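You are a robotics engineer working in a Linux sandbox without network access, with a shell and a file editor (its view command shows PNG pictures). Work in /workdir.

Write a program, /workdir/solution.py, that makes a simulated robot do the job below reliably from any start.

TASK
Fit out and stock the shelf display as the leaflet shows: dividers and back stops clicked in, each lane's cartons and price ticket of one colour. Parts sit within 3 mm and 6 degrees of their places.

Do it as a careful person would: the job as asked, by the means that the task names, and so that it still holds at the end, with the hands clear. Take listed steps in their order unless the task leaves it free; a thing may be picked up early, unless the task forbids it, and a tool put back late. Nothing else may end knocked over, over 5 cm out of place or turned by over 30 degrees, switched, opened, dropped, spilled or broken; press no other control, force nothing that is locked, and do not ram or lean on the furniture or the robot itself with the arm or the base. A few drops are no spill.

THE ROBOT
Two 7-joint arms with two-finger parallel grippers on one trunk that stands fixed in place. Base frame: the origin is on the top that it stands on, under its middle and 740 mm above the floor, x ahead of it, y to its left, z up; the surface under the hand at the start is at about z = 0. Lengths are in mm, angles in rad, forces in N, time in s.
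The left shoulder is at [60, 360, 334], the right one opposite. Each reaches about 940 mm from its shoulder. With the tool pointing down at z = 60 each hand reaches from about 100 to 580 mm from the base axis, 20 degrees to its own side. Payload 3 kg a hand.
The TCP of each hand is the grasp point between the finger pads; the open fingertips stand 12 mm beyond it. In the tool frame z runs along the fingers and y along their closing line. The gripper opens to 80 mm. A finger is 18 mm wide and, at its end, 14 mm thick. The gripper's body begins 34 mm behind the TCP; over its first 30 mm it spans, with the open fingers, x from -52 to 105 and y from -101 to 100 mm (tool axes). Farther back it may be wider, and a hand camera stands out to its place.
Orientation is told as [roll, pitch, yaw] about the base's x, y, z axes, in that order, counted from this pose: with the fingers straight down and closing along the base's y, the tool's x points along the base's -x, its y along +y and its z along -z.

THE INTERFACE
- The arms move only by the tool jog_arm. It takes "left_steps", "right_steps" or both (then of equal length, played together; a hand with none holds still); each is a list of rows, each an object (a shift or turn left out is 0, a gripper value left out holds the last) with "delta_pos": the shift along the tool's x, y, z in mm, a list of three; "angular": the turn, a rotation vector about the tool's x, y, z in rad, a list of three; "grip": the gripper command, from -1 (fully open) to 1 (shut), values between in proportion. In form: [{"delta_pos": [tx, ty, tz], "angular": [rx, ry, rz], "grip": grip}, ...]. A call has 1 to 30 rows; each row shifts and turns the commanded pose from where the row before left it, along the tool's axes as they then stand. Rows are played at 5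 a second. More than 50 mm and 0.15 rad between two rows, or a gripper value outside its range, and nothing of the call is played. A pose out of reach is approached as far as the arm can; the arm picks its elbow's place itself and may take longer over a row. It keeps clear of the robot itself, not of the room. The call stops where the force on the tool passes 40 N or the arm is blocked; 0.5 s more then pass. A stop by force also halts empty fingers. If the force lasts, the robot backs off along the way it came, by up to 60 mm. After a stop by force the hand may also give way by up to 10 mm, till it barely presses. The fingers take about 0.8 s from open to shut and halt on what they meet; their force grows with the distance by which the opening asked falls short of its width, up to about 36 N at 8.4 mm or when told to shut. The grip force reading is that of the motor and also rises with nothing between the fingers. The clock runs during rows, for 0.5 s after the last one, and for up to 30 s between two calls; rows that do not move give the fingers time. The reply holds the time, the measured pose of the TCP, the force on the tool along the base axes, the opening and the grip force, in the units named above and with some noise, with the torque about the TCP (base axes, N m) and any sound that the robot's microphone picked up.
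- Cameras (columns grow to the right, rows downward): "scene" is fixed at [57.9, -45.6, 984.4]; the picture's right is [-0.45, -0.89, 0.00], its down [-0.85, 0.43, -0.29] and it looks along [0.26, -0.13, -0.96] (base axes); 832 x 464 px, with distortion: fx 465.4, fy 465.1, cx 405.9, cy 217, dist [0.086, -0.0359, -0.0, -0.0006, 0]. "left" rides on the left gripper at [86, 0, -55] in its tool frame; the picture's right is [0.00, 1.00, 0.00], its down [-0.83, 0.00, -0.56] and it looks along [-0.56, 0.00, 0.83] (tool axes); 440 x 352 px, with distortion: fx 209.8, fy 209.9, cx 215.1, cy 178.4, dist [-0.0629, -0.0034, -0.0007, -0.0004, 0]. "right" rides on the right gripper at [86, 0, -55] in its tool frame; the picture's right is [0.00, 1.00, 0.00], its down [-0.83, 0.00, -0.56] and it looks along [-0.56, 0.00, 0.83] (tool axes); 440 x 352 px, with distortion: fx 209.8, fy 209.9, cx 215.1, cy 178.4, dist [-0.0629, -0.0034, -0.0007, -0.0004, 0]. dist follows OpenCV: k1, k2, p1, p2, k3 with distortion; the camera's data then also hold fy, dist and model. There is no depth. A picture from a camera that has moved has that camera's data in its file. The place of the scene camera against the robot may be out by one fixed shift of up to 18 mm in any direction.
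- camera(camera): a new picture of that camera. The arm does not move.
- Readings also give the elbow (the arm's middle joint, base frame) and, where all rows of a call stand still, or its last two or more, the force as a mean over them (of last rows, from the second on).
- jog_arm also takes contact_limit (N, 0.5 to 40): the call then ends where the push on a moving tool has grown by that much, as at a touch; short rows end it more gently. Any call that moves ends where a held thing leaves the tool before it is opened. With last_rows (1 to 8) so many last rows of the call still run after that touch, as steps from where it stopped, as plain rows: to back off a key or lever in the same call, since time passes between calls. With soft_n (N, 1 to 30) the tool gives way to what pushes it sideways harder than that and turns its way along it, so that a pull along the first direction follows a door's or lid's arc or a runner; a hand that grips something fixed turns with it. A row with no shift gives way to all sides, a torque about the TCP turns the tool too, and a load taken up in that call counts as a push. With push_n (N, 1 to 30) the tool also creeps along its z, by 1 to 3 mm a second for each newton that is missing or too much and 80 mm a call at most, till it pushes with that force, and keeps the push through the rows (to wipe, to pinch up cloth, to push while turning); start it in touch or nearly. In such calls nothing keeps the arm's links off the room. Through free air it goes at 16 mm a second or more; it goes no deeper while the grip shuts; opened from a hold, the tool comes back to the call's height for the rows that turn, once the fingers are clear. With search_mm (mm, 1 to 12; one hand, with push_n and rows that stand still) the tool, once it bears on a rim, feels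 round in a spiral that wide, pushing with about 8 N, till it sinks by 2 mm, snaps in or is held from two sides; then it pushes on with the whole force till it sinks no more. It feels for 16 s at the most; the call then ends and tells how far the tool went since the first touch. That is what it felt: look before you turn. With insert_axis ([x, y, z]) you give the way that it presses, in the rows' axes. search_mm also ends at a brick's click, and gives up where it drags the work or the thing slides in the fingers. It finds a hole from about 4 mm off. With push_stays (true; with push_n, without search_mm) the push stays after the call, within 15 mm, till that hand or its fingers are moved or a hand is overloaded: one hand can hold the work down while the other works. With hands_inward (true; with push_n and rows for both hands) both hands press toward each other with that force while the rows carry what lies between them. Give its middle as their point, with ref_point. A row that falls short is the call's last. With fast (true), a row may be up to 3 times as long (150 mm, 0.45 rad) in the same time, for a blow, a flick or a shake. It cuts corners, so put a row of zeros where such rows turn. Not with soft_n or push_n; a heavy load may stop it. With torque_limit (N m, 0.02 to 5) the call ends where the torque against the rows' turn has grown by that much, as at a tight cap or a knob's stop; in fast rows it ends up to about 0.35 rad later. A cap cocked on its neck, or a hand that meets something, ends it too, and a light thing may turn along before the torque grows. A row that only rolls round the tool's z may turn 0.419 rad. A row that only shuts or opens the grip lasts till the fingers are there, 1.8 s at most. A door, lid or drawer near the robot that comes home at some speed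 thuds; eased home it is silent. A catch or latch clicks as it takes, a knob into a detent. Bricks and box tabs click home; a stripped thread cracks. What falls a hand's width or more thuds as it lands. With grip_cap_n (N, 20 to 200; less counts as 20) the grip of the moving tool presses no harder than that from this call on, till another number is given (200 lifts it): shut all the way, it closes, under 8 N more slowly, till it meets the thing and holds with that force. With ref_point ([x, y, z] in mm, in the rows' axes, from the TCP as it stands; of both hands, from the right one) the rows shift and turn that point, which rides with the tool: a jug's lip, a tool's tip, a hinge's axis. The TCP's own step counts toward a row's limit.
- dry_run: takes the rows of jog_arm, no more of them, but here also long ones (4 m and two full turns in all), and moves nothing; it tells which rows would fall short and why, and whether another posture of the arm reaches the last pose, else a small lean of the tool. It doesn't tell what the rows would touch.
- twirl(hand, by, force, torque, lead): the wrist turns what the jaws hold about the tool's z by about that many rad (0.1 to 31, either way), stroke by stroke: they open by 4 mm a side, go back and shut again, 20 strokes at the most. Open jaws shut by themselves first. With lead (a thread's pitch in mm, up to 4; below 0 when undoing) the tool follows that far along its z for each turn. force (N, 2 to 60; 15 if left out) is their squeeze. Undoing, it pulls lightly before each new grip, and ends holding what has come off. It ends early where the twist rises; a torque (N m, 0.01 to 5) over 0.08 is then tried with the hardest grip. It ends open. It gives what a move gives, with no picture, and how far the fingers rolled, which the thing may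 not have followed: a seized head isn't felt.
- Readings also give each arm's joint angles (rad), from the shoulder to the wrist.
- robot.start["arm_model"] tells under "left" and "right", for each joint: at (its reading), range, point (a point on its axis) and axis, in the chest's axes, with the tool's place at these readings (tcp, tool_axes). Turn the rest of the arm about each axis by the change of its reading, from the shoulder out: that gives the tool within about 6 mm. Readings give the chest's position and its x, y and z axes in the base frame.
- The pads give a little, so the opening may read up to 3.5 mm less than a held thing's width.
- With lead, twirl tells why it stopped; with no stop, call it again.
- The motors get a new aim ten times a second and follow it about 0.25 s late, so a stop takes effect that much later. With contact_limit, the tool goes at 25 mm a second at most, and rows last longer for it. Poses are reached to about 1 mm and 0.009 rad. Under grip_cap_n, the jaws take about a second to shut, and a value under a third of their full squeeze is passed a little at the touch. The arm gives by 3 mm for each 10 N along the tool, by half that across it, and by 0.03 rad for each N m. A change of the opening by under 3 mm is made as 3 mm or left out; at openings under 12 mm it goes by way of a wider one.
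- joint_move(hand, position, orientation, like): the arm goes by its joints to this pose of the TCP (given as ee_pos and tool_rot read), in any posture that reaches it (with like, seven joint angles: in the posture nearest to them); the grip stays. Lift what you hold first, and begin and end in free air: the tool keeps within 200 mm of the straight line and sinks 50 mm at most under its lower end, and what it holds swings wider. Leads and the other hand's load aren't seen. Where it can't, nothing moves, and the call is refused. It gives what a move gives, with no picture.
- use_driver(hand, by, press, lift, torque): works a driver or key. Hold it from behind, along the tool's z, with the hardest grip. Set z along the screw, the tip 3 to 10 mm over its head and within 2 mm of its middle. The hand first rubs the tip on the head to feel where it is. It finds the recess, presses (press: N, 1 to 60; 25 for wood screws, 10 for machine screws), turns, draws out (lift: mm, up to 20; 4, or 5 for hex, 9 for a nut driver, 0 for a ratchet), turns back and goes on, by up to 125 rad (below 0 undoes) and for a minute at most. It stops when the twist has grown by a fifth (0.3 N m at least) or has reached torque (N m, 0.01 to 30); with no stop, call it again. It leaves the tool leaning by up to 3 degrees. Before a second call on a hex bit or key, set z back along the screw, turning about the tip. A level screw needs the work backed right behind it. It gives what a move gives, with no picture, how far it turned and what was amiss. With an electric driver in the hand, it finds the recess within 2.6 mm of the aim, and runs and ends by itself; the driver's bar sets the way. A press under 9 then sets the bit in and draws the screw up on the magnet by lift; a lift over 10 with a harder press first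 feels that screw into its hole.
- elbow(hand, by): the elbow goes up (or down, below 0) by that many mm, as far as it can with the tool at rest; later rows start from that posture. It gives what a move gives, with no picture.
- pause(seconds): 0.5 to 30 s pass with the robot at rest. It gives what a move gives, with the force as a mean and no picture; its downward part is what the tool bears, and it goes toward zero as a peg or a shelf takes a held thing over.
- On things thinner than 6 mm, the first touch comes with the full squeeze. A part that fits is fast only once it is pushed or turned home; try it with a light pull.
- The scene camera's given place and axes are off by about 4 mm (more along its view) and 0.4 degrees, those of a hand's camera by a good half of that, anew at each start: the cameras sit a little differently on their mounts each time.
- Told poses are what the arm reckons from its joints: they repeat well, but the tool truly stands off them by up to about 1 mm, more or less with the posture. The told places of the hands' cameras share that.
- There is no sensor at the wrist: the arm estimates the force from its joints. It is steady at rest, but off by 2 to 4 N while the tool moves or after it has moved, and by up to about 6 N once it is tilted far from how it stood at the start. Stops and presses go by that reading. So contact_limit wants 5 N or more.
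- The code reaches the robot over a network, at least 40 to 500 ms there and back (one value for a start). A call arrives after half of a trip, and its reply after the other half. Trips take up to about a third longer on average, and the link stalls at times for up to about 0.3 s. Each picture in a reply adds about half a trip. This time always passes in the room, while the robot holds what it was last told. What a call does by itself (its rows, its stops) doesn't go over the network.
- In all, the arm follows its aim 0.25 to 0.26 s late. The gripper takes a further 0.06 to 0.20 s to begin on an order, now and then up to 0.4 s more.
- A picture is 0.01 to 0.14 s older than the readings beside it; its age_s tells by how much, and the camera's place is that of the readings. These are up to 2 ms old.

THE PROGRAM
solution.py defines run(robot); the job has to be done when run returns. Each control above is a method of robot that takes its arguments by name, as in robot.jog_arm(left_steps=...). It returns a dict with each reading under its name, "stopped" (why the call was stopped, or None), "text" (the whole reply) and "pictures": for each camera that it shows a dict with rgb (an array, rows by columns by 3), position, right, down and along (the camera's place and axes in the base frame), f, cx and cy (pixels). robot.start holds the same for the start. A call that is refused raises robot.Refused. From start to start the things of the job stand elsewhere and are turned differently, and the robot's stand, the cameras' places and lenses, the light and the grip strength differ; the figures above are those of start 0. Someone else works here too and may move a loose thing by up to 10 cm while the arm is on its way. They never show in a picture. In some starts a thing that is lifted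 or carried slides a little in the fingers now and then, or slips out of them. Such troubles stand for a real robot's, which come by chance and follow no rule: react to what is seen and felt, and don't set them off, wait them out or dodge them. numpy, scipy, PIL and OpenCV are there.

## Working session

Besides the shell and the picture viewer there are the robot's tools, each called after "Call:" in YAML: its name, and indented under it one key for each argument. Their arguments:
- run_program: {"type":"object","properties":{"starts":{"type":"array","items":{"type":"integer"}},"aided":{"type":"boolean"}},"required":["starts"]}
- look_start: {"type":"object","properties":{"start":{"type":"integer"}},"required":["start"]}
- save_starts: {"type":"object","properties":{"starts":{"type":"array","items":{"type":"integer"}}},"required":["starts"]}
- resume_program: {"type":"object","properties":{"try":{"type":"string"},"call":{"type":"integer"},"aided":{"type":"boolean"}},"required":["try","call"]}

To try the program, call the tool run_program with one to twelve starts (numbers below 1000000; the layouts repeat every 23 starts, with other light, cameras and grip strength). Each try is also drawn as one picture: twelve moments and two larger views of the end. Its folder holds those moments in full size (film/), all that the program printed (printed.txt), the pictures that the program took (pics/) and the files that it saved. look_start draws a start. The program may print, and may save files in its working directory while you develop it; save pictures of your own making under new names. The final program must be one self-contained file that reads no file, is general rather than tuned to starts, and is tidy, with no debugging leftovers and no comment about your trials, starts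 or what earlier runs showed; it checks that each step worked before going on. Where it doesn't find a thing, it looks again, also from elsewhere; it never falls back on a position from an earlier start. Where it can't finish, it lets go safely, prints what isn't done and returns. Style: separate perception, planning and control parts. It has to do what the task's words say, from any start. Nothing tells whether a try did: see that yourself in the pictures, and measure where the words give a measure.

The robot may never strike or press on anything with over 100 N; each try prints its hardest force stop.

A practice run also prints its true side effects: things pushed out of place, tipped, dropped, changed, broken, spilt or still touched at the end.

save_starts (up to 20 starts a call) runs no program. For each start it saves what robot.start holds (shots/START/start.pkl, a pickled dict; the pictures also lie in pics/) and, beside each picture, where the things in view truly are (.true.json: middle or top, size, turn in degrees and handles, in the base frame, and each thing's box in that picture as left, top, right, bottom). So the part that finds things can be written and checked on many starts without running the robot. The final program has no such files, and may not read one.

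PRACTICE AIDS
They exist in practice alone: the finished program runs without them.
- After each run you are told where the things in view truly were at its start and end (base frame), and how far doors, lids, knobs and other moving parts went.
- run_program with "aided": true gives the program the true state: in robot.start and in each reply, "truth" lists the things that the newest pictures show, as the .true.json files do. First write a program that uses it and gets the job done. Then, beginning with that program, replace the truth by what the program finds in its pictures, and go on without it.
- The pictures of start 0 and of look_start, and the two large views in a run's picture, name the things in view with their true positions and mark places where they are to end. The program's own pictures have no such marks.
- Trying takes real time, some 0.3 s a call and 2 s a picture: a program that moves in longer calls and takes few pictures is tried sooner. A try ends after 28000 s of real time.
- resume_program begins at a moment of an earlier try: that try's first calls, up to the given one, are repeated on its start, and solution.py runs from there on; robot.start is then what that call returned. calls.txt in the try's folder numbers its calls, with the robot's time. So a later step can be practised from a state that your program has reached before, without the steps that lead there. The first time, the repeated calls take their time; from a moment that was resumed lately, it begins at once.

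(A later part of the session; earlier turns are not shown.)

```bash
cd /workdir && cat src/k_handler.py
```

```text
# =============================================================================
# CONTROL: taking, passing on and leaving parts
# =============================================================================

TOUCH, HARDEST_PUSH = 8.0, 30.0  # N
GENTLE_GRIP, FULL_GRIP = 20, 200
OVERSHOOT = 2.0  # of a finger that opens from a hold
HEADER_SHUNT = 17.0
LONGEST_SLIDE = 24.0  # by which a part may sit higher in the fingers than it seems to


class Handler:
    """Handles the parts, looking before each step and checking after it."""

    def __init__(self, arms, watch):
        self.arms, self.watch, self.rig, self.place = arms, watch, arms.rig, arms.place
        self.way_down = {}
        self.alarms = 0

    def perform(self, carry):
        (self.drag if carry.slide else self.carry if carry.take.grasp.width else self.rake)(carry)

    def carry(self, carry):
        part, take = carry.source.part, carry.take
        self._grip(carry.source, take, functools.partial(self._locate, part))
        held = inverse(self.rig.tool(take.hand)) @ part.pose
        if self.rig.opening(take.hand) < take.grasp.width + 2.5:
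            held = squared(held, take.grasp)
        self.arms.take_hold(Hold(part, take.hand, held, take.grasp, carry.target))
        self.place.parts.remove(part)
        part.moves += 1
        self._lift()
        if carry.handover:
            self._pass_on(carry.handover, carry.leave)
        self.leave(carry.target, carry.leave)

    def drag(self, carry):
        """Slides a board over the bench."""
        def locate(views, doubt):
            return self._locate_board(board, views[-1], doubt) @ carry.source.on_board

        hand, board = carry.take.hand, carry.source.board
        self._grip(carry.source, carry.take, locate)
        grip = inverse(carry.slide[0]) @ self.rig.aim[hand]
        self.rig.jog(hand, *[where @ grip for where in carry.slide[1:]], step=3)
        self.rig.jog(hand, self.rig.corrected(hand, carry.slide[-1] @ grip), step=2)
        self.rig.jog(hand, rest=3, soft_n=3)
        self.place.move(board, self.rig.tool(hand) @ inverse(grip))
        self.rig.set_fingers(hand, carry.leave.opening)
        self.way_down[hand] = carry.leave.tools
        self.withdraw()
        self._locate_board(board, self.arms.look(hand), 8.0)

    def rake(self, carry):
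        """Draws a part over the bench with the shut fingers bearing on it."""
        part, hand, tools = carry.source.part, carry.take.hand, carry.take.tools
        shift = carry.target.where[:3, 3] - carry.source.where[:3, 3]
        part.moves += 1
        self._arrive(carry.take)
        tools = moved_along(tools, self._locate(part, [self.arms.look(hand)], 5.0) @ carry.take.grasp.tool)
        self.rig.set_fingers(hand, 0)
        self._come_down(hand, tools[:-1] + [shifted(tools[-1], 6 * Z)], carry.source)
        self.rig.press(hand, TOUCH)
        bearing = self.rig.aim[hand]
        self.rig.press(hand, TOUCH, shifted(bearing, shift), rest=0)
        self.way_down[hand] = moved_along(carry.leave.tools, self.rig.aim[hand])
        part.pose = shifted(part.pose, (self.rig.aim[hand] - bearing)[:3, 3] * (1, 1, 0))
        self.withdraw()
        self.watch.update(self.arms.look_round(part.middle(), 260, (0.0, 2.1, -2.1)), part.middle())

    def leave(self, station, access):
        """Puts the held part down, or into its socket or clip."""
        hold, hand = self.arms.hold, access.hand
        hold.tries += 1
        self._arrive(access)
        where = self._look_to_leave(station, 6.0)
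        if np.any(np.array(apart(where @ inverse(hold.pose), access.tools[-1])) > (3.0, 0.04)):
            raise Setback(f"the {hold.part.name} needs another way down")
        tools = moved_along(access.tools, where @ inverse(hold.pose))
        upper, lower = cut_at_hover(tools, hand_boxes(hold.grasp.span) + hold.boxes(), self.place.things(), 6.5)
        self._come_down(hand, upper, station)
        where = self._look_to_leave(station, 2.5)
        tools = moved_along(upper[-1:] + lower, where @ inverse(hold.pose))
        if not self._insert(tools, station):
            self._check_reach(hand, station)
            hold.misses += 1
            hold.part.mishaps[hand, hold.grasp] += 1
            raise Setback(f"the {hold.part.name} did not go home")
        opening = max(access.opening, self.rig.opening(hand) + 3.3)
        if hold.part.kind is CARTON:
            self._rise_clear(hand, opening)
        self.rig.set_fingers(hand, opening)
        self.arms.hold = None
        self.place.note(hold.part, shifted(where, (station.where[2, 3] - where[2, 3]) * Z), station.seat)
        self.withdraw(upper[-1][2, 3])
        self._check_left(hold.part, self.arms.look(hand))
        self.withdraw()
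        self.alarms = 0
        if hold.part.kind is HEADER and not station.seat:  # its ends do not show from above
            self.watch.update(self.arms.look_round(where[:3, 3], 290, yaw_of(where) + SIDES), where[:3, 3])

    def let_go(self):
        """Lowers the held part till it touches something, and lets go of it."""
        hold, start = self.arms.hold, self.rig.aim[self.arms.hold.hand]
        self.way_down[hold.hand] = [start]
        self.rig.jog(hold.hand, shifted(start, -self.arms.load().corners()[..., 2].min() * Z), step=5, contact_limit=TOUCH)
        self.rig.set_fingers(hold.hand, hold.grasp.span + 2 * TAKING_PLAY)
        self.arms.drop_hold("had to be let go")

    def withdraw(self, height=np.inf):
        """Takes each hand back up the way it came, at first straight up; it stays below `height` if that is given."""
        for hand, tools in list(self.way_down.items()):
            here = self.rig.aim[hand]
            above = [tool for tool in tools[::-1] if here[2, 3] + 2 < tool[2, 3] <= height + 0.1]
            if above:
                first = shifted(here, min(above[0][2, 3] - here[2, 3], 25) * Z)
                self.rig.jog(hand, first, step=5, contact_limit=25)
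                self.rig.jog(hand, *above)
            if height == np.inf:
                del self.way_down[hand]

    def _arrive(self, access):
        hand = access.hand
        self.arms.park(other_hand(hand))
        effort = np.linalg.norm((access.joints - self.rig.joints(hand)) * JOINT_SWEEP, axis=1) / 4000
        self.arms.go(hand, access.joints[np.argmin(access.costs + effort)])

    def _check_reach(self, hand, station):
        if self.rig.is_cramped:
            self.place.out_of_reach.append((hand, station.where[:3, 3]))
            raise Setback(f"the {hand} arm is too cramped to get down with the {station.part.name}")

    def _rise_clear(self, hand, opening):
        """The fingers overshoot as they open, so between two cartons they first rise just clear of their tops."""
        cartons = Boxes.joined(part.boxes() for part in self.place.parts if part.kind is CARTON)
        fingers = finger_boxes(opening + 2 * OVERSHOOT)
        tools = [shifted(self.rig.aim[hand], rise * Z) for rise in range(13)]
        clear = next((tool for tool in tools if fingers.at(tool).gap(cartons) > 2.4), tools[0])
        if clear is not tools[0]:
            self.rig.jog(hand, clear, step=3)

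    def _come_down(self, hand, tools, station):
        self.way_down[hand] = tools
        if not self.rig.jog(hand, *tools[1:], step=5, contact_limit=1.5 * TOUCH):
            self._check_reach(hand, station)
            raise Setback(f"the {hand} hand was stopped on its way down", self.rig.tool(hand)[:3, 3])

    def _lower(self, hand, tools):
        """Follows the poses in short stages that make up for the arm's lag; tells whether nothing was touched."""
        return all(self.rig.jog(hand, self.rig.corrected(hand, tool), step=4, contact_limit=TOUCH)
                   for tool in spaced(tools, 14))

    def _locate(self, part, views, doubt):
        """A part's pose by all these pictures, if the newest still shows it there."""
        if self.watch.locate(part, views[-1:], doubt).is_below(0.28):
            raise Setback(f"the {part.name} is not seen where it was", part.middle())
        part.pose = self.watch.locate(part, views, doubt).pose
        return part.pose

    def _locate_board(self, board, view, doubt):
        where = self.watch.locate_board(board, [view], doubt)
        if where is None:
            raise Setback(f"the {board.name} is not seen where it was", self.place.boards[board][:3, 3])
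        return where

    def _check_surroundings(self, view, where):
        """Asks for a new look if something near the work has moved, but not over and over for the same step."""
        spots = self.watch.surprises(view, where[:3, 3]) if self.alarms < 2 else []
        if spots:
            self.alarms += 1
            raise Setback("something has moved", spots[0])

    def _grip(self, station, access, locate):
        """Goes down to a thing, locating it on the way, and shuts the fingers on it."""
        def look_for_goal(doubt, leeway):
            views.append(self.arms.look(hand))
            tool = locate(views, doubt) @ access.grasp.tool
            self._check_surroundings(views[-1], station.where)
            if np.any(np.array(apart(tool, access.tools[-1])) > leeway):
                raise Setback(f"the {part.name} needs another grasp")
            return tool

        hand, part, views = access.hand, station.part, []
        self.rig.set_fingers(hand, access.opening, grip_cap_n=GENTLE_GRIP if part.kind in (CARTON, TICKET) else FULL_GRIP)
        part.mishaps[hand, access.grasp] += 1
        self._arrive(access)
        goal = look_for_goal(5.0, (4.0, 0.08))
        upper, lower = cut_at_hover(moved_along(access.tools, goal), hand_boxes(access.opening), self.place.things(), 8.5)
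        self._come_down(hand, upper, station)
        goal = look_for_goal(3.0, (6.0, 0.12))
        self._lower(hand, moved_along(upper[-1:] + lower, goal))
        reached = apart(self.rig.tool(hand), goal)[0] < 3.5
        if reached:
            self.rig.set_fingers(hand, 0)
        else:
            self._check_reach(hand, station)
        if not (reached and self.arms.is_gripping(hand, access.grasp)):
            self.rig.set_fingers(hand, access.opening)
            raise Setback(f"the fingers missed the {part.name}", part.middle())
        part.mishaps[hand, access.grasp] -= 1

    def _lift(self):
        hold = self.arms.hold
        free = self.rig.jog(hold.hand, shifted(self.rig.aim[hold.hand], 12 * Z), step=3, contact_limit=2 * TOUCH)
        self.arms.check_hold()
        if not free:
            self.rig.set_fingers(hold.hand, hold.grasp.span + 2 * TAKING_PLAY)
            self.arms.hold = None
            self.place.note(hold.part, hold.part.pose)
            hold.part.mishaps[hold.hand, hold.grasp] += 1
            raise Setback(f"the {hold.part.name} does not come free", hold.part.middle())
        self.withdraw()
        self.arms.check_hold()

    def _pass_on(self, handover, access):
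        hold, grasp = self.arms.hold, access.grasp
        giver, taker = hold.hand, access.hand
        self.arms.go(giver, handover.giver)
        self.arms.check_hold()
        hold.pose = self.watch.locate_held(hold.part, hold.pose, self.rig.look(giver), 0.18)
        if handover_room(hold.true_grasp(), grasp) < 3:
            raise Setback(f"the {hold.part.name} cannot be passed on as it is held")
        self.rig.set_fingers(taker, grasp.width + 14, grip_cap_n=GENTLE_GRIP)
        self.arms.go(taker, handover.taker)
        stand_off = self.rig.aim[taker]
        where = self.rig.tool(giver) @ hold.pose
        for back in (STAND_OFF, 28):
            self.rig.jog(taker, backed(where @ grasp.tool, back), step=4, contact_limit=TOUCH)
            giving = hand_boxes(hold.grasp.width).at(self.rig.tool(giver))
            where = self.watch.locate_offered(hold.part, where, self.rig.look(taker), giving)
        reached = self._lower(taker, [backed(where @ grasp.tool, back) for back in (28, 0)])
        if reached:
            self.rig.set_fingers(taker, 0, grip_cap_n=GENTLE_GRIP if hold.part.kind in (CARTON, TICKET) else FULL_GRIP)
        if not (reached and self.arms.is_gripping(taker, grasp)):
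            self.rig.set_fingers(taker, grasp.width + 14)
            self.rig.jog(taker, stand_off, step=5)
            hold.part.mishaps[giver, hold.grasp] += 1
            raise Setback(f"the {taker} hand missed the {hold.part.name}")
        self.rig.set_fingers(giver, hold.grasp.width + 14)
        held = squared(inverse(self.rig.tool(taker)) @ where, grasp)
        self.arms.take_hold(Hold(hold.part, taker, held, grasp, hold.target))
        self.rig.jog(giver, backed(self.rig.aim[giver], STAND_OFF), step=5, contact_limit=2 * TOUCH)
        self.arms.check_hold()

    def _look_to_leave(self, station, doubt):
        """Where a picture shows the held part's place; how the part is held is measured anew."""
        hold = self.arms.hold
        self.arms.check_hold()
        view = self.rig.look(hold.hand)
        hold.pose = self.watch.locate_held(hold.part, hold.pose, view, 0.08 if hold.misses or hold.part.kind is TICKET else 0.18)
        view = view.without(self.arms.load().grown(1.0))
        where = self._locate_board(station.board, view, doubt) @ station.on_board if station.board else station.where
        self._check_surroundings(view, where)
        return where

    def _insert(self, tools, station):
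        """Lowers the held part along the tool poses till it bears, and presses it home; tells whether it got there."""
        hold, goal, rim, snaps = self.arms.hold, tools[-1], station.rim, self.rig.snaps
        hand, clicks = hold.hand, bool(station.seat) and hold.part.kind.clicks

        def height():
            return self.rig.tool(hand)[2, 3] - goal[2, 3]

        def is_down():
            return abs(height()) < (1.5 if hold.has_slid() else max(rim - 2.5, 4.2))

        def has_clicked():
            return self.rig.snaps > snaps

        over = [shifted(goal, (rim + lift) * Z) for lift in (4.5, 1.5)]
        if self._lower(hand, [tool for tool in tools if tool[2, 3] > over[0][2, 3]] + over):
            self.rig.jog(hand, self.rig.corrected(hand, shifted(goal, -LONGEST_SLIDE * Z)), step=2, contact_limit=TOUCH)
        is_in = is_down()
        for force in (10, 18, 28, HARDEST_PUSH, HARDEST_PUSH) if clicks else (8, 10) if rim else ():
            self.arms.check_hold()
            if height() > rim + 8 or (has_clicked() if clicks else is_in and height() < 1.3):
                break
            feeling = {"search_mm": 3} if not is_in else {"soft_n": 3} if force == HARDEST_PUSH else {}
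            is_in |= self.rig.press(hand, force, **feeling) or is_down()
            if is_in and (feeling and not has_clicked() or not clicks):  # feeling round leaves a part leaning
                straight = between(shifted(goal, height() * Z), self.rig.tool(hand), 0.25)
                self.rig.jog(hand, straight, step=2, contact_limit=TOUCH)
        for side in (-1, 1) if hold.part.kind is HEADER and station.seat and is_in else ():
            if height() > 5:  # it has caught on one end of its slot and hangs askew, till it is slid off that end
                for shift in (side * HEADER_SHUNT, 0):
                    self.rig.press(hand, TOUCH, shifted(goal, shift * station.where[:3, 0] + height() * Z), rest=5)
        self.arms.check_hold()
        if clicks:
            return has_clicked() or is_in and self._holds_fast(hand)
        return is_in and (height() < 2.5 or hold.misses > 0) if rim else height() < 3.5

    def _holds_fast(self, hand):
        """Tries a part that has been pressed in with a light pull, which may also make it click."""
        snaps, start = self.rig.snaps, self.rig.aim[hand]
        if self.rig.jog(hand, shifted(start, 6 * Z), step=1, contact_limit=0.75 * TOUCH) and self.rig.snaps == snaps:
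            return False
        self.rig.jog(hand, start, step=2, contact_limit=2 * TOUCH)
        return True

    def _check_left(self, part, view):
        """Makes sure that a part has stayed where it was put."""
        found = self.watch.review(part, [view])
        if found.is_below(0.22) or found.is_above(0.4) and has_strayed(part.kind, part.pose, found.pose, True):
            raise Setback(f"the {part.name} is not seen to stand as it was put", part.middle())


def squared(held, grasp):
    """A part's pose in the tool's frame once the pads have turned it square and centred it."""
    k = np.abs(held[1, :3]).argmax()
    sine = np.cross(held[:3, k] * np.sign(held[1, k]), Y)
    held = pose(turn=rot_of(unit(sine) * np.arcsin(np.linalg.norm(sine)))) @ held
    return shifted(held, -apply(held, grasp.tool[:3, 3])[1] * Y)


def moved_along(tools, goal):
    """The tool poses, all shifted and turned on the spot as the last one is to reach the goal."""
    shift, turn = goal[:3, 3] - tools[-1][:3, 3], goal[:3, :3] @ tools[-1][:3, :3].T
    return [pose(tool[:3, 3] + shift, turn @ tool[:3, :3]) for tool in tools]


def cut_at_hover(tools, body, things, room):
    """A way down in two parts, cut where the body first comes within `room` of the things."""
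    for k, ends in enumerate(zip(tools, tools[1:]), 1):
        chain = spaced(ends, 3)
        for hover, tool in zip(chain, chain[1:]):
            if body.at(tool).gap(things) < room:
                return tools[:k] + [hover], tools[k:]
    return tools, tools[-1:]
```

```bash
cd /workdir && cat src/h_rig.py src/l_job.py; for s in 4 7; do grep -E " ins |SETBACK|RELEAVE|CARRY" runs/041_start$s/trace.txt | cut -c1-140; done
```

```text
# =============================================================================
# CONTROL: the robot's calls
# =============================================================================

class Setback(Exception):
    """A step did not work out; the job goes on from what it knows, after a new look at `point` if that is given."""

    def __init__(self, what, point=None):
        super().__init__(what)
        self.point = point


class Rig:
    """The robot's controls in terms of poses, with its latest readings."""

    def __init__(self, robot):
        self.robot, self.reply = robot, robot.start
        self.aim = {hand: self.tool(hand) for hand in HANDS}
        self.told_mount = {hand: inverse(self.tool(hand)) @ View(robot.start["pictures"][hand]).camera
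                           for hand in HANDS}
        self.mount = dict(self.told_mount)
        self.snaps = 0
        self.is_cramped = False  # whether the last jog ended at the limits of the arm itself

    def _call(self, control, **arguments):
        reply = getattr(self.robot, control)(**arguments)
        self.snaps += sum(line.startswith("heard") and "snap" in line for line in reply.get("text", "").splitlines())
        return reply

    def joints(self, hand):
        return np.array(self.reply[hand + "_joint angles"], float)

    def tool(self, hand):
        turn = Rotation.from_euler("xyz", self.reply[hand + "_tool_rot"]).as_matrix() @ TOOL_DOWN
        return pose(self.reply[hand + "_ee_pos"], turn)

    def opening(self, hand):
        return float(self.reply[hand + "_finger_gap"])

    def force(self, hand):
        return np.array(self.reply[hand + "_force"], float)

    def view(self, hand, picture):
        view = View(picture, hand, self.opening(hand), {side: self.joints(side) for side in HANDS})
        view.tool = view.camera @ inverse(self.told_mount[hand])
        view.mount_at(self.mount[hand])
        return view

    def look(self, hand):
        return self.view(hand, self._call("camera", camera=hand)["pictures"][hand])

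    def hop(self, hand, joints):
        """A short move by the joints; tells whether the robot took it on."""
        tool = tool_pose(hand, joints)
        angles = Rotation.from_matrix(tool[:3, :3] @ TOOL_DOWN).as_euler("xyz")
        try:
            self.reply = self._call("joint_move", hand=hand, position=tool[:3, 3].tolist(),
                                    orientation=angles.tolist(), like=joints.tolist())
        except self.robot.Refused:
            return False
        self.aim[hand] = self.tool(hand) if self.reply["stopped"] else tool
        if self.reply["stopped"]:
            raise Setback(f"the {hand} arm was {self.reply['stopped']}", self.aim[hand][:3, 3])
        return True

    def jog(self, hand, *tools, step=10.0, rest=0, **limits):
        """Moves the tool along straight lines by `step` mm a row, and tells whether it got there."""
        chain = spaced([self.aim[hand], *tools], step)
        chain += chain[-1:] * rest
        for first in range(0, len(chain) - 1, 30):
            some = chain[first:first + 31]
            self.reply = self._call("jog_arm", **{hand + "_steps": rows_along(some)}, **limits)
            here, stopped = self.tool(hand), self.reply["stopped"] or ""
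            lag = 0 if stopped or "push_n" in limits else apart(here, some[-1])[0]
            self.is_cramped = ("robot's body" in stopped or lag > 8 and "contact_limit" in limits
                               or lag > 2 and any("out of reach" in key for key in self.reply))
            if "row's line" in stopped:
                self.aim[hand] = min(spaced(some, 0.2), key=lambda tool: apart(tool, here)[0])
            else:
                self.aim[hand] = here if stopped or self.is_cramped or "push_n" in limits else some[-1]
            if stopped or self.is_cramped:
                return False
        return True

    def press(self, hand, force, *tools, rest=10, **feeling):
        """Pushes straight down, on the spot or along a way; tells whether feeling round has found a hole."""
        down = (-self.aim[hand][2, :3]).tolist()
        self.jog(hand, *tools, step=3, rest=rest, push_n=force, insert_axis=down, **feeling)
        return "held from two sides" in (self.reply["stopped"] or "")

    def corrected(self, hand, tool):
        """What to aim at to reach a tool pose, given by how much the arm now lags behind its aim."""
        aim, here = self.aim[hand], self.tool(hand)
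        return pose(tool[:3, 3] + aim[:3, 3] - here[:3, 3], aim[:3, :3] @ here[:3, :3].T @ tool[:3, :3])

    def set_fingers(self, hand, opening, **limits):
        command = float(np.clip(1 - 2 * opening / FULL_OPENING, -1, 1))
        self.reply = self._call("jog_arm", **{hand + "_steps": [{"grip": command}]}, **limits)


def rows_along(tools):
    changes = [inverse(a) @ b for a, b in zip(tools, tools[1:])]
    return [{"delta_pos": change[:3, 3].tolist(), "angular": rotvec_of(change[:3, :3]).tolist()} for change in changes]


# =============================================================================
# THE JOB
# =============================================================================

MOST_SETBACKS = 10  # for each of the leaflet's steps
MOST_DRAGS = 6
SWEEPS = np.linspace((950, 1080), (190, 310), 4).T  # where the cameras go, counted from the wall on the right


class Job:
    def __init__(self, robot):
        self.rig, self.place = Rig(robot), Workplace()
        self.arms, self.watch = Arms(self.rig, self.place), Watch(self.place)
        self.handler = Handler(self.arms, self.watch)
        self.drags = 0
        self.turns = itertools.cycle((0.0, 0.6, -0.6))

    def run(self):
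        self.survey()
        if self.place.missing():
            print(f"Nothing is done, as this was not found: {', '.join(self.place.missing())}.")
        else:
            self.assemble()

    def survey(self):
        """Finds the kit, from more places if need be, and calibrates the cameras on it."""
        rig, place = self.rig, self.place
        views = [rig.view(hand, rig.robot.start["pictures"][hand]) for hand in HANDS]
        self._calibrate(views, {view.hand: rough_mount(view, rig.told_mount[view.hand]) for view in views}, [])
        place.note_walls(views)
        for hand in HANDS:
            self.arms.rise(hand, TALLEST + 50)
        for columns in SWEEPS:
            views += self.arms.sweep(place.right + columns)
            place.note_walls(views)
            place.read_survey(views)
            if place.marks():
                self._calibrate(views, rig.mount, place.marks())
                place.read_survey(views)
            if not place.missing() and not place.lost:
                break

    def _calibrate(self, views, mounts, marks):
        self.rig.mount = calibrate(views, mounts, marks, self.place.things() if marks else Boxes())
        for view in views:
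            view.mount_at(self.rig.mount[view.hand])

    def assemble(self):
        """Goes through the leaflet's steps, and once more through those that could not be done."""
        for _ in range(2):
            self.take_steps()
        if self.arms.hold:
            self.attempt(self.handler.let_go)
        for hand in HANDS:
            self.attempt(self.arms.park, hand)
        for seat in self.place.open_seats(SEATS):
            print(f"Not done: the {seat.kind.name} at {seat.pose[:2, 3]} on the base.")

    def take_steps(self):
        """Takes the earliest step that is not done, and looks whether what stands loose in the display is still right."""
        place, chances = self.place, [3] * len(STEPS)
        while due := [k for k, step in enumerate(STEPS) if chances[k] and place.open_seats(step)]:
            step = STEPS[due[0]]
            self.fill(step)
            chances[due[0]] = 0 if place.open_seats(step) else chances[due[0]] - 1
            if not step[0].kind.clicks:
                self.attempt(self.look_again, place.base[:3, 3], 0.0)

    def fill(self, step):
        """Fills the seats of one step."""
        place, setbacks, may_drag, may_search = self.place, 0, True, True
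        for _ in range(6 * len(step) + MOST_SETBACKS):
            seats = place.open_seats(step)
            if self.arms.hold:
                way = way_to_leave(place, self.arms.hold) if self.arms.hold.tries < 10 else None
                done = self.attempt(self.handler.leave, *way) if way else self.attempt(self.handler.let_go)
            elif not seats or setbacks >= MOST_SETBACKS:
                return
            else:
                early = early_drag(place) if may_drag and self.drags < MOST_DRAGS else None
                carry = early or next_carry(place, seats) or freeing_drag(place, seats) or rescue(place, seats)
                if carry:
                    done = self.attempt(self.handler.perform, carry)
                elif may_search:
                    done = self.attempt(self.search, seats)
                else:
                    return
                self.drags += bool(early)
                may_drag, may_search = bool(early) or not done, bool(carry)
            setbacks += not done

    def attempt(self, action, *arguments):
        """Tries an action; after a setback the hands draw back and the cameras look again."""
        try:
            action(*arguments)
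            return True
        except Setback as setback:
            print(setback)
            point = setback.point
        for _ in range(3):
            try:
                self.arms.check_hold()
                self.handler.withdraw()
                if point is not None:
                    self.look_again(point, next(self.turns))
                break
            except Setback as setback:
                print(setback)
                point = point if setback.point is None else setback.point
        return False

    def look_again(self, point, turn):
        """Looks at a spot from three sides, and over the whole bench if a part is missing there."""
        views = self.arms.look_round(point, 290, yaw_of(self.place.base) + turn + SIDES)
        self.watch.update(views, point)
        if self.place.lost:
            self.watch.update(views + self.arms.sweep(self.place.right + SWEEPS[0]), point)

    def search(self, seats):
        """With no way to go on, looks from nearer and from other sides at the parts needed, and on the boards."""
        place = self.place
        needed = dict.fromkeys(place.lost + [part for seat in seats for part in place.candidates(seat)])
        points = [part.middle() for part in needed] + [where[:3, 3] for where in place.boards.values()]
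        for k, point in enumerate(points):
            if place.lost or k < len(needed):
                self.watch.update(self.arms.look_round(point, 230, (1.05, np.pi, -1.05)), point)


def run(robot):
    Job(robot).run()
  27   43.7 CARRY header [445.9 -39.4   8.  -85.7   0. ] -> [ 338.3 -260.1    7.    13.1    0. ] seat  cost 1.1
  53  125.4    ins [-0.8  0.1 22.4] [ 1.6 -0.2 -0.8]   
  54  127.2    ins [ 0.2 -0.4 18.6] [2.6 0.7 1. ]  row 6 (left hand): touch 
  55  132.5    ins [4.6 1.2 9.7] [-0.5 -1.4  0.8] {'push_n': 8, 'search_mm': 3} row 10 (left hand): it sank and bears again, or is held from
  56  133.6    ins [ 2.  -0.4 11.1] [1.7 0.4 3. ]   
  57  136.2    ins [ 3.3 -0.7  9.8] [3.  1.  9.1] {'push_n': 10}  
  58  137.3    ins [ 1.4 -0.3 10.2] [5.3 1.  9. ]   
  59  140.2    ins [-17.    0.2  11.5] [4.1 0.5 7.1] {'push_n': 8.0}  
  60  143.1    ins [-3.8 -0.7 10.1] [-1.8  0.8  7.4] {'push_n': 8.0}  
  61  146.1    ins [15.9 -0.4 11. ] [-5.4 -2.2  6.7] {'push_n': 8.0}  
  62  149.0    ins [4.6 0.5 9.3] [ 3.  -0.4  7.8] {'push_n': 8.0}  
  62  149.0 SETBACK the header did not go home
  64  154.4   RELEAVE [445.9 -39.4   8.  -85.7   0. ] left c0.7 w4 o18.0 tip[ -0.  -0. 106.] lean0 n2 h140 q[ 1.2  0.1 -0.4  2.1  0.   1.  -
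  73  170.7    ins [-0.2  0.2  9.5] [ 0.3  0.3 -0.8]   
  74  173.2    ins [-0.4  0.8 -1.8] [0.1 0.9 0.4]  row 9 (left hand): touch 
  78  176.7 SETBACK the header is not seen to stand as it was put
  88  200.3 CARRY header [447.7 -39.2   8.  -85.6   0. ] -> [ 338.  -260.5    7.    13.     0. ] seat  cost 2.1
 115  253.2    ins [-0.4  0.9 23.4] [1.7 0.  0.6]   
 116  256.7    ins [-0.7  0.1 -0. ] [ 1.8 -0.4  0.7]  row 14 (right hand): touch 
  24   36.7 CARRY header [380.7 165.9   8.  -82.5   0. ] -> [ 390.9 -139.5    7.   -90.     0. ] seat  cost 1.1
  48  112.1    ins [ 0.1 -1.  22.5] [-1.5 -0.2 -1.7]   
  49  113.6    ins [ 0.9  0.  18.8] [-1.1 -1.2  0.5]  row 5 (left hand): touch 
  50  116.5    ins [-1.4  0.1  9.6] [-0.8  1.4 -0.4] {'push_n': 8, 'search_mm': 3} row 10 (left hand): it sank and bears again, or is held f
  51  117.3    ins [-0.7  0.2 11.1] [-0.3 -0.6  1. ]   
  52  120.0    ins [-0.5  0.9  9.7] [-1.1  6.   9.6] {'push_n': 10}  
  53  120.8    ins [-0.5  0.5  9.7] [-0.9  4.1 10.2]   
  54  123.6    ins [-14.6  -1.    8.4] [-2.1 -6.8  7.4] {'push_n': 8.0}  
  55  126.2    ins [-3.4  0.4 -0.5] [1.4 3.3 2.5] {'push_n': 8.0}  
```

```bash
cd /workdir && cat src/g_grasps.py
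```

```text
# =============================================================================
# PLANNING: grasps, and how a hand gets to a part or to its place
# =============================================================================

HEADROOM = 32.0  # how far a travelling hand or load stays above the parts
TAKING_PLAY, LEAST_PLAY = 2.5, 1.2  # between an open finger and a part: to take it, and at the very least
OUT_OF_REACH_COST = 20.0
TIP_ROOM = 0.7  # between the fingertips and what a flat part lies on
NUDGE = 1.2  # how far an opening finger may push a part in the next lane
# Ways up from a grasp: the heading from the line away from the shoulder, the length along it, and the tool's outward lean.
SLANTS = [(0, 0, 0), (0, 70, 0), (0, 60, -0.35), (0, 70, 0.35), (0, 100, -0.6), (0, 130, 0.6), (np.pi, 70, 0),
          *[(turn, length, lean) for length, lean in ((70, 0), (70, -0.4), (140, 0)) for turn in (1.3, -1.3)]]


@dataclass(eq=False)
class Grasp:
    """The tool's pose in a part's frame, the part's width there, and its `span` if it stands askew between the pads.

    Only a firm grasp puts a part into its seat."""
    tool: np.ndarray
    width: float
    span: float
    cost: float
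    firm: bool


def pinching_tool(tip, closing, along):
    return pose(np.array(tip) - FINGER_REACH * along, np.column_stack([np.cross(closing, along), closing, along]))


def pinches(kind, axis, width, tips, leans, cost=0.0, toward=-Z, skew=0.0, firm=True):
    """Grasps with the fingertips at these points, leaning about their closing line by some degrees from a direction.

    Those that leave the pads too little to hold, or bring the palm against the part, are left out."""
    found = []
    for tip, lean, closing in itertools.product(tips, np.radians(leans), (axis, -axis)):
        tool = pinching_tool(tip, closing, rot_of(lean * axis) @ toward)
        pads = [apply(tool, PAD_POINTS + side * (width / 2 - 0.5) * Y) for side in (-1, 1)]
        held = min((kind.boxes.distance(pad).min(1) < 0).sum() for pad in pads)
        if held >= 15 and PALM.at(tool).gap(kind.boxes) > 2:
            tool = pose(turn=rot_z(skew)) @ tool
            span = 2 * np.abs(kind.boxes.at(inverse(tool)).corners()[..., 1]).max() if skew else width
            found.append(Grasp(tool, width, span, cost + abs(lean) + 25 / held, firm))
    return found


def both_ways(*values):
    return sorted({side * value for value in values for side in (-1, 1)}, key=abs)


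def flat_pinches(kind, axis, width, spot, normal):
    """Grasps of a flat part's edges, for when it lies on either face."""
    depth = kind.size @ normal / 2 - TIP_ROOM
    return [grasp for side in (-1, 1) for grasp in
            pinches(kind, axis, width, [spot - side * depth * normal], [0], toward=-side * normal, firm=False)]


def divider_grasps(kind):
    leans = both_ways(0, 15, 30, 40)
    return (pinches(kind, X, 7, [(0, 9, 31)], leans) + pinches(kind, X, 7, [(0, 28, 33), (0, -14, 27)], leans, 0.6)
            + pinches(kind, X, 7, [(0, 58, 34), (0, -45, 20)], both_ways(0, 10, 25), 1.0, firm=False)
            + flat_pinches(kind, Z, 50, np.array([0, 55, 25]), X))


def stop_grasps(kind):
    return (pinches(kind, Y, 4, [(0, -15, 42)], both_ways(0, 15, 30, 45))
            + pinches(kind, Y, 4, [(x, -15, 46) for x in (-9, 0, 9)], both_ways(0, 15, 30), 0.8)
            + pinches(kind, X, 36, [(0, y, 50) for y in (-20, -15, -10)], both_ways(0, 20), 1.0, firm=False)
            + pinches(kind, X, 36, [(0, y, 3) for y in (-4, 4, 9)], both_ways(0, 15, 30), toward=-Y, firm=False)
            + pinches(kind, X, 36, [(0, -9.3, 7.7)], [45], 1.0, toward=-Y, firm=False)
            + pinches(kind, X, 36, [(0, -2, 9)], (50, 30, 10, -10, -30), toward=Y, firm=False)
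            + pinches(kind, Z, 6, [(x, 5, 3) for x in (-12.5, 12.5)], both_ways(0, 15, 30, 45), 0.8, toward=-Y, firm=False)
            + [grasp for side in (-1, 1) for axis, width, y, z in ((Z, 6, 7, 3), (Y, 4, -15, 48)) for grasp in
               pinches(kind, axis, width, [(6 * side, y, z)], both_ways(0, 15), toward=-side * X, firm=False)])


def fence_grasps(kind):
    leans = both_ways(0, 8, 15, 30, 45)
    return (pinches(kind, Y, 3, [(0, 0, 21), (0, 0, 27)], leans)
            + pinches(kind, Y, 3, [(x, 0, 25) for x in (-13, 13)], leans, 0.6)
            + pinches(kind, X, 44, [(0, 0, 24)], leans)
            + pinches(kind, X, 44, [(0, y, 30) for y in (-5, 0, 5)], leans, 0.4)
            + flat_pinches(kind, X, 44, np.array([0, 0, 10]), Y))


def carton_grasps(kind):
    leans = both_ways(0, 8, 15, 30, 45, 60)
    return (pinches(kind, X, 50, [(0, 0, 54)], leans) + pinches(kind, X, 50, [(0, 0, 61)], leans, 0.2)
            + pinches(kind, X, 50, [(0, 0, 67)], leans, 0.6) + pinches(kind, X, 50, [(0, 0, 72.7)], leans, 1.0)
            + pinches(kind, X, 50, [(0, y, z) for y, z in ((-8, 68), (8, 68), (-9, 75), (9, 75))], leans, 1.2)
            + pinches(kind, Y, 34, [(0, 0, 62)], leans, 0.2) + pinches(kind, Y, 34, [(0, 0, 69)], leans, 0.8)
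            + pinches(kind, Y, 34, [(x, 0, 64) for x in (-15, 15)], leans, 0.7))


def ticket_grasps(kind):
    leans = both_ways(0, 4, 8, 14, 22, 30, 40, 50, 58)
    return (pinches(kind, X, 48, [(0, 0, 16), (0, 0, 22)], leans)
            + pinches(kind, X, 48, [(0, y, z) for y in (-4, 4) for z in (17, 22)], leans, 0.5)
            + pinches(kind, Y, 3, [(0, 0, 16)], both_ways(0, 15, 30))
            + flat_pinches(kind, X, 48, np.array([0, 0, 6]), Y))


def clip_grasps(kind):
    return pinches(kind, Y, 10, [(0, 0, 1.5)], [0]) + pinches(kind, X, 26, [(0, 0, 1.5)], [0], 0.3)


GRASPS = {DIVIDER: divider_grasps(DIVIDER), STOP: stop_grasps(STOP), FENCE: fence_grasps(FENCE),
          CARTON: carton_grasps(CARTON), TICKET: ticket_grasps(TICKET),
          HEADER: pinches(HEADER, Y, 4, [(0, 0, 106)], both_ways(0, 15, 30)),
          **{kind: pinches(kind, Y, kind.size[1], [(0, 0, max(1.5, kind.size[2] - 14))], [0]) for kind, _ in BASE.handles},
          **{kind: clip_grasps(kind) for kind, _ in TRAY.handles}}


def rough_grasps(kind, where, around, play=TAKING_PLAY):
    """Grasps that go by how a part happens to lie, some as deep as the fingers get; they free it from a tight spot."""
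    def deepest(top, lean):
        along, fingers, depth = rot_of(np.radians(lean) * axis) @ toward, finger_boxes(width + 2 * play), 0.0
        for more in 13 / 2 ** np.arange(6):
            tool = pinching_tool(top + (depth + more) * toward + TIP_ROOM * down, axis, along)
            depth += more * (fingers.at(tool).gap(around) > 0)
        return depth

    down, around, found = -where[2, :3], around.at(inverse(where)), []
    around = around[around.distance(kind.middle) < kind.size.max() / 2 + 60]
    points = np.vstack([kind.skin[0], *kind.boxes.corners()]) - kind.middle
    for axis, width in zip(np.eye(3), kind.size):
        if width < FULL_OPENING - 10 and abs(axis @ down) < 0.85:
            toward = unit(down - (axis @ down) * axis)
            across = np.cross(axis, toward)
            for share, lean in itertools.product(both_ways(0, 0.3, 0.6, 0.9), both_ways(0, 12, 25, 40, 55)):
                aside = share * (points @ across).max()
                level = (points @ toward)[np.abs(points @ across - aside) < 9].min(initial=(points @ toward).max())
                top = kind.middle + level * toward + aside * across
                tips = [top + depth * toward for depth in np.unique(np.minimum((7, 14, 26), deepest(top, lean))) if depth]
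                found += pinches(kind, axis, width, tips, [lean], 1 + abs(share), toward, firm=False)
    return found + (skew_grasps(kind) if kind is CARTON and is_upright(where) else [])


@functools.cache
def skew_grasps(kind):
    """Grasps of a standing block that turn it square between the pads, or hold it by two opposite corners."""
    skews = [(X, 50, both_ways(0.17, 0.35)), (Y, 34, both_ways(0.17, 0.35, 0.52, 0.7, np.arctan2(50, 34)))]
    return [grasp for axis, width, turns in skews for skew in turns for lean in both_ways(15, 30, 45, 60)
            for depth in (0, 8) for grasp in
            pinches(kind, axis, width, [z * Z + depth * np.sign(lean) * np.cross(Z, axis) for z in (50, 58)], [lean],
                    2.5 + abs(skew), skew=skew, firm=False)]


def touches(part):
    """Grasps of no width, in which the shut fingers bear on a part's body: on its middle, or toward one of its ends."""
    body, found = part.boxes(), []
    halves = (body.axes[0] * body.half[0]).T
    top, length = halves[np.abs(body.axes[0][2]).argmax()], halves[body.half[0].argmax()]
    for share, yaw, lean in itertools.product(both_ways(0, 0.7), np.arange(12) * np.pi / 6, both_ways(0, 0.3, 0.6, 0.9)):
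        spot = body.middle[0] + np.sign(top[2]) * top + share * length
        tool = pose(spot, rot_z(yaw) @ rot_y(lean) @ TOOL_DOWN) @ pose((9 * np.sign(lean), 0, -FINGER_REACH))
        if hand_boxes(0).at(shifted(tool, 6 * Z)).gap(body) > 0.5:
            found.append(Grasp(inverse(part.pose) @ tool, 0, 0, abs(lean) + 2 * abs(share), False))
    return found


@dataclass
class Access:
    """How a hand gets down to a grasp: tool poses from over the `height` on, and postures for the first of them."""
    hand: str
    grasp: Grasp
    opening: float
    height: float
    tools: list
    joints: np.ndarray
    costs: np.ndarray

    @property
    def cost(self):
        return self.costs[0]


class Station:
    """A pose at which a part can be taken or left, with what stands round it.

    `rim` is the height of the socket or clip there, and `cost` that of the part's further way."""

    def __init__(self, place, part, where, cost=0.0, seat=None, rim=0.0):
        self.part, self.where, self.cost, self.seat, self.rim = part, where, cost, seat, rim
        self.board = place.board_under(apply(where, part.kind.middle))
        self.on_board = inverse(place.boards[self.board]) @ where if self.board else None
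        self.room = place.room()
        self.fine = self.room + place.things([part]) + FOOT_ROOM
        beside = [other for other in place.parts if other.seat and other.kind is part.kind and not part.kind.clicks]
        self.snug = (self.room + place.things([part] + beside) + FOOT_ROOM
                     + Boxes.joined(other.boxes() for other in beside).grown(-NUDGE * X))
        self.coarse = self.room + place.things([part], fine=False)
        self.spaces = {hand: Space(hand, self.coarse, PARKED) for hand in HANDS}
        self.failures = Counter(hand for hand, spot in place.out_of_reach if np.linalg.norm(spot - where[:3, 3]) < 20)
        self.play = LEAST_PLAY if self.board is BASE and where is part.pose and part in place.parts else TAKING_PLAY
        self.finger_room = functools.cache(self._finger_room)
        self.postures = functools.cache(self._postures)
        self.access = functools.cache(self._access)

    def rough_grasps(self, most=160):
        """A fair choice of the rough grasps for which the hand has room here."""
        found = [grasp for grasp in rough_grasps(self.part.kind, self.where, self.snug, self.play) if self.fits(grasp, True)]
        return [found[k] for k in np.random.default_rng(0).permutation(len(found))[:most]]

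    def fits(self, grasp, taking):
        return (grasp.firm or not self.seat) and self.finger_room(grasp)[0] >= grasp.span + 2 * self.play * taking

    def _finger_room(self, grasp):
        """The widest useful opening that fits there, and what the tightness costs."""
        tool = self.where @ grasp.tool
        palm_room = PALM.at(tool).gap(self.fine) if tool[2, 2] < -0.45 else 0
        if palm_room > 2:
            tool = tool if grasp.firm else shifted(tool, Z)
            for play, room in ((7, 1.5), (5, 1.5), (3.5, 1.5), (TAKING_PLAY, 1), (1.6, 0), (LEAST_PLAY, 0)):
                opening = min(grasp.span + 2 * play, FULL_OPENING)
                nudges = play == LEAST_PLAY
                if finger_boxes(opening).at(tool).gap(self.snug if nudges else self.fine) > room:
                    return opening, 1.0 / play + nudges + 1.5 * np.exp(-palm_room / 4)
        return 0.0, np.inf

    def _postures(self, hand, grasp):
        return self.spaces[hand].rated_postures([self.where @ grasp.tool], near_work=True)

    def least_cost(self, hand, grasp, taking):
        """A cost that the access with this hand and grasp will not fall below."""
        if not self.fits(grasp, taking):
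            return np.inf
        tightness = self.finger_room(grasp)[1]
        return tightness + self.postures(hand, grasp)[1].min(initial=np.inf) + OUT_OF_REACH_COST * self.failures[hand]

    def _ways_up(self, hand, grasp, opening):
        """Chains of tool poses: straight up, or else slanting off, as near the arm's own foot or at full stretch."""
        tool = self.where @ grasp.tool
        body = hand_boxes(opening) + self.part.kind.boxes.at(inverse(grasp.tool))
        outward = unit((tool[:3, 3] - SHOULDER[hand]) * (1, 1, 0))
        for (turn, length, lean), height in itertools.product(SLANTS, (TALLEST_PART, TALLEST_LOOSE)):
            top = moved(tool, np.concatenate([length * rot_z(turn) @ outward, lean * np.cross(Z, outward)]))
            top = shifted(top, (height + HEADROOM - body.at(top).corners()[..., 2].min()) * Z)
            lows = [[shifted(tool, low * Z)] for low in (35, 55, 85) if low < top[2, 3] - tool[2, 3]]
            detour = 0.003 * length + abs(lean) + 0.8 * (height < TALLEST_PART)
            yield height, [[tool, *low, top] for low in (lows if length else [[]])], detour

    def _is_free(self, tools, grasp, opening):
        load = self.part.kind.boxes.at(inverse(grasp.tool))
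        for tool in spaced(tools, 15)[1:]:
            aside = np.linalg.norm(tool[:2, 3] - tools[0][:2, 3]) > 1
            if (PALM.at(tool).gap(self.fine) < 2 + 3 * aside
                    or finger_boxes(opening).at(tool).gap(self.snug) < 4 * aside
                    or load.at(tool).gap(self.coarse if aside else self.room) < 1 + 5 * aside):
                return False
        return hand_boxes(opening).at(tools[-1]).gap(self.fine) > 15

    def _access(self, hand, grasp):
        opening, tightness = self.finger_room(grasp)
        start, least = self.postures(hand, grasp)
        found, extra = [], tightness + OUT_OF_REACH_COST * self.failures[hand]
        for height, chains, detour in self._ways_up(hand, grasp, opening):
            for tools in chains:
                joints, costs = self.spaces[hand].rated_postures(spaced(tools, 50), near_work=True, start=start[:30:2])
                if not len(joints):
                    break
                if self._is_free(tools, grasp, opening):
                    found.append(Access(hand, grasp, opening, height, tools[::-1], joints, costs + extra + detour))
                    break
            if found and (found[-1].cost < least[0] + extra + 1.2 or len(found) > 2):
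                break
        return min(found, key=lambda access: access.cost, default=None)
```

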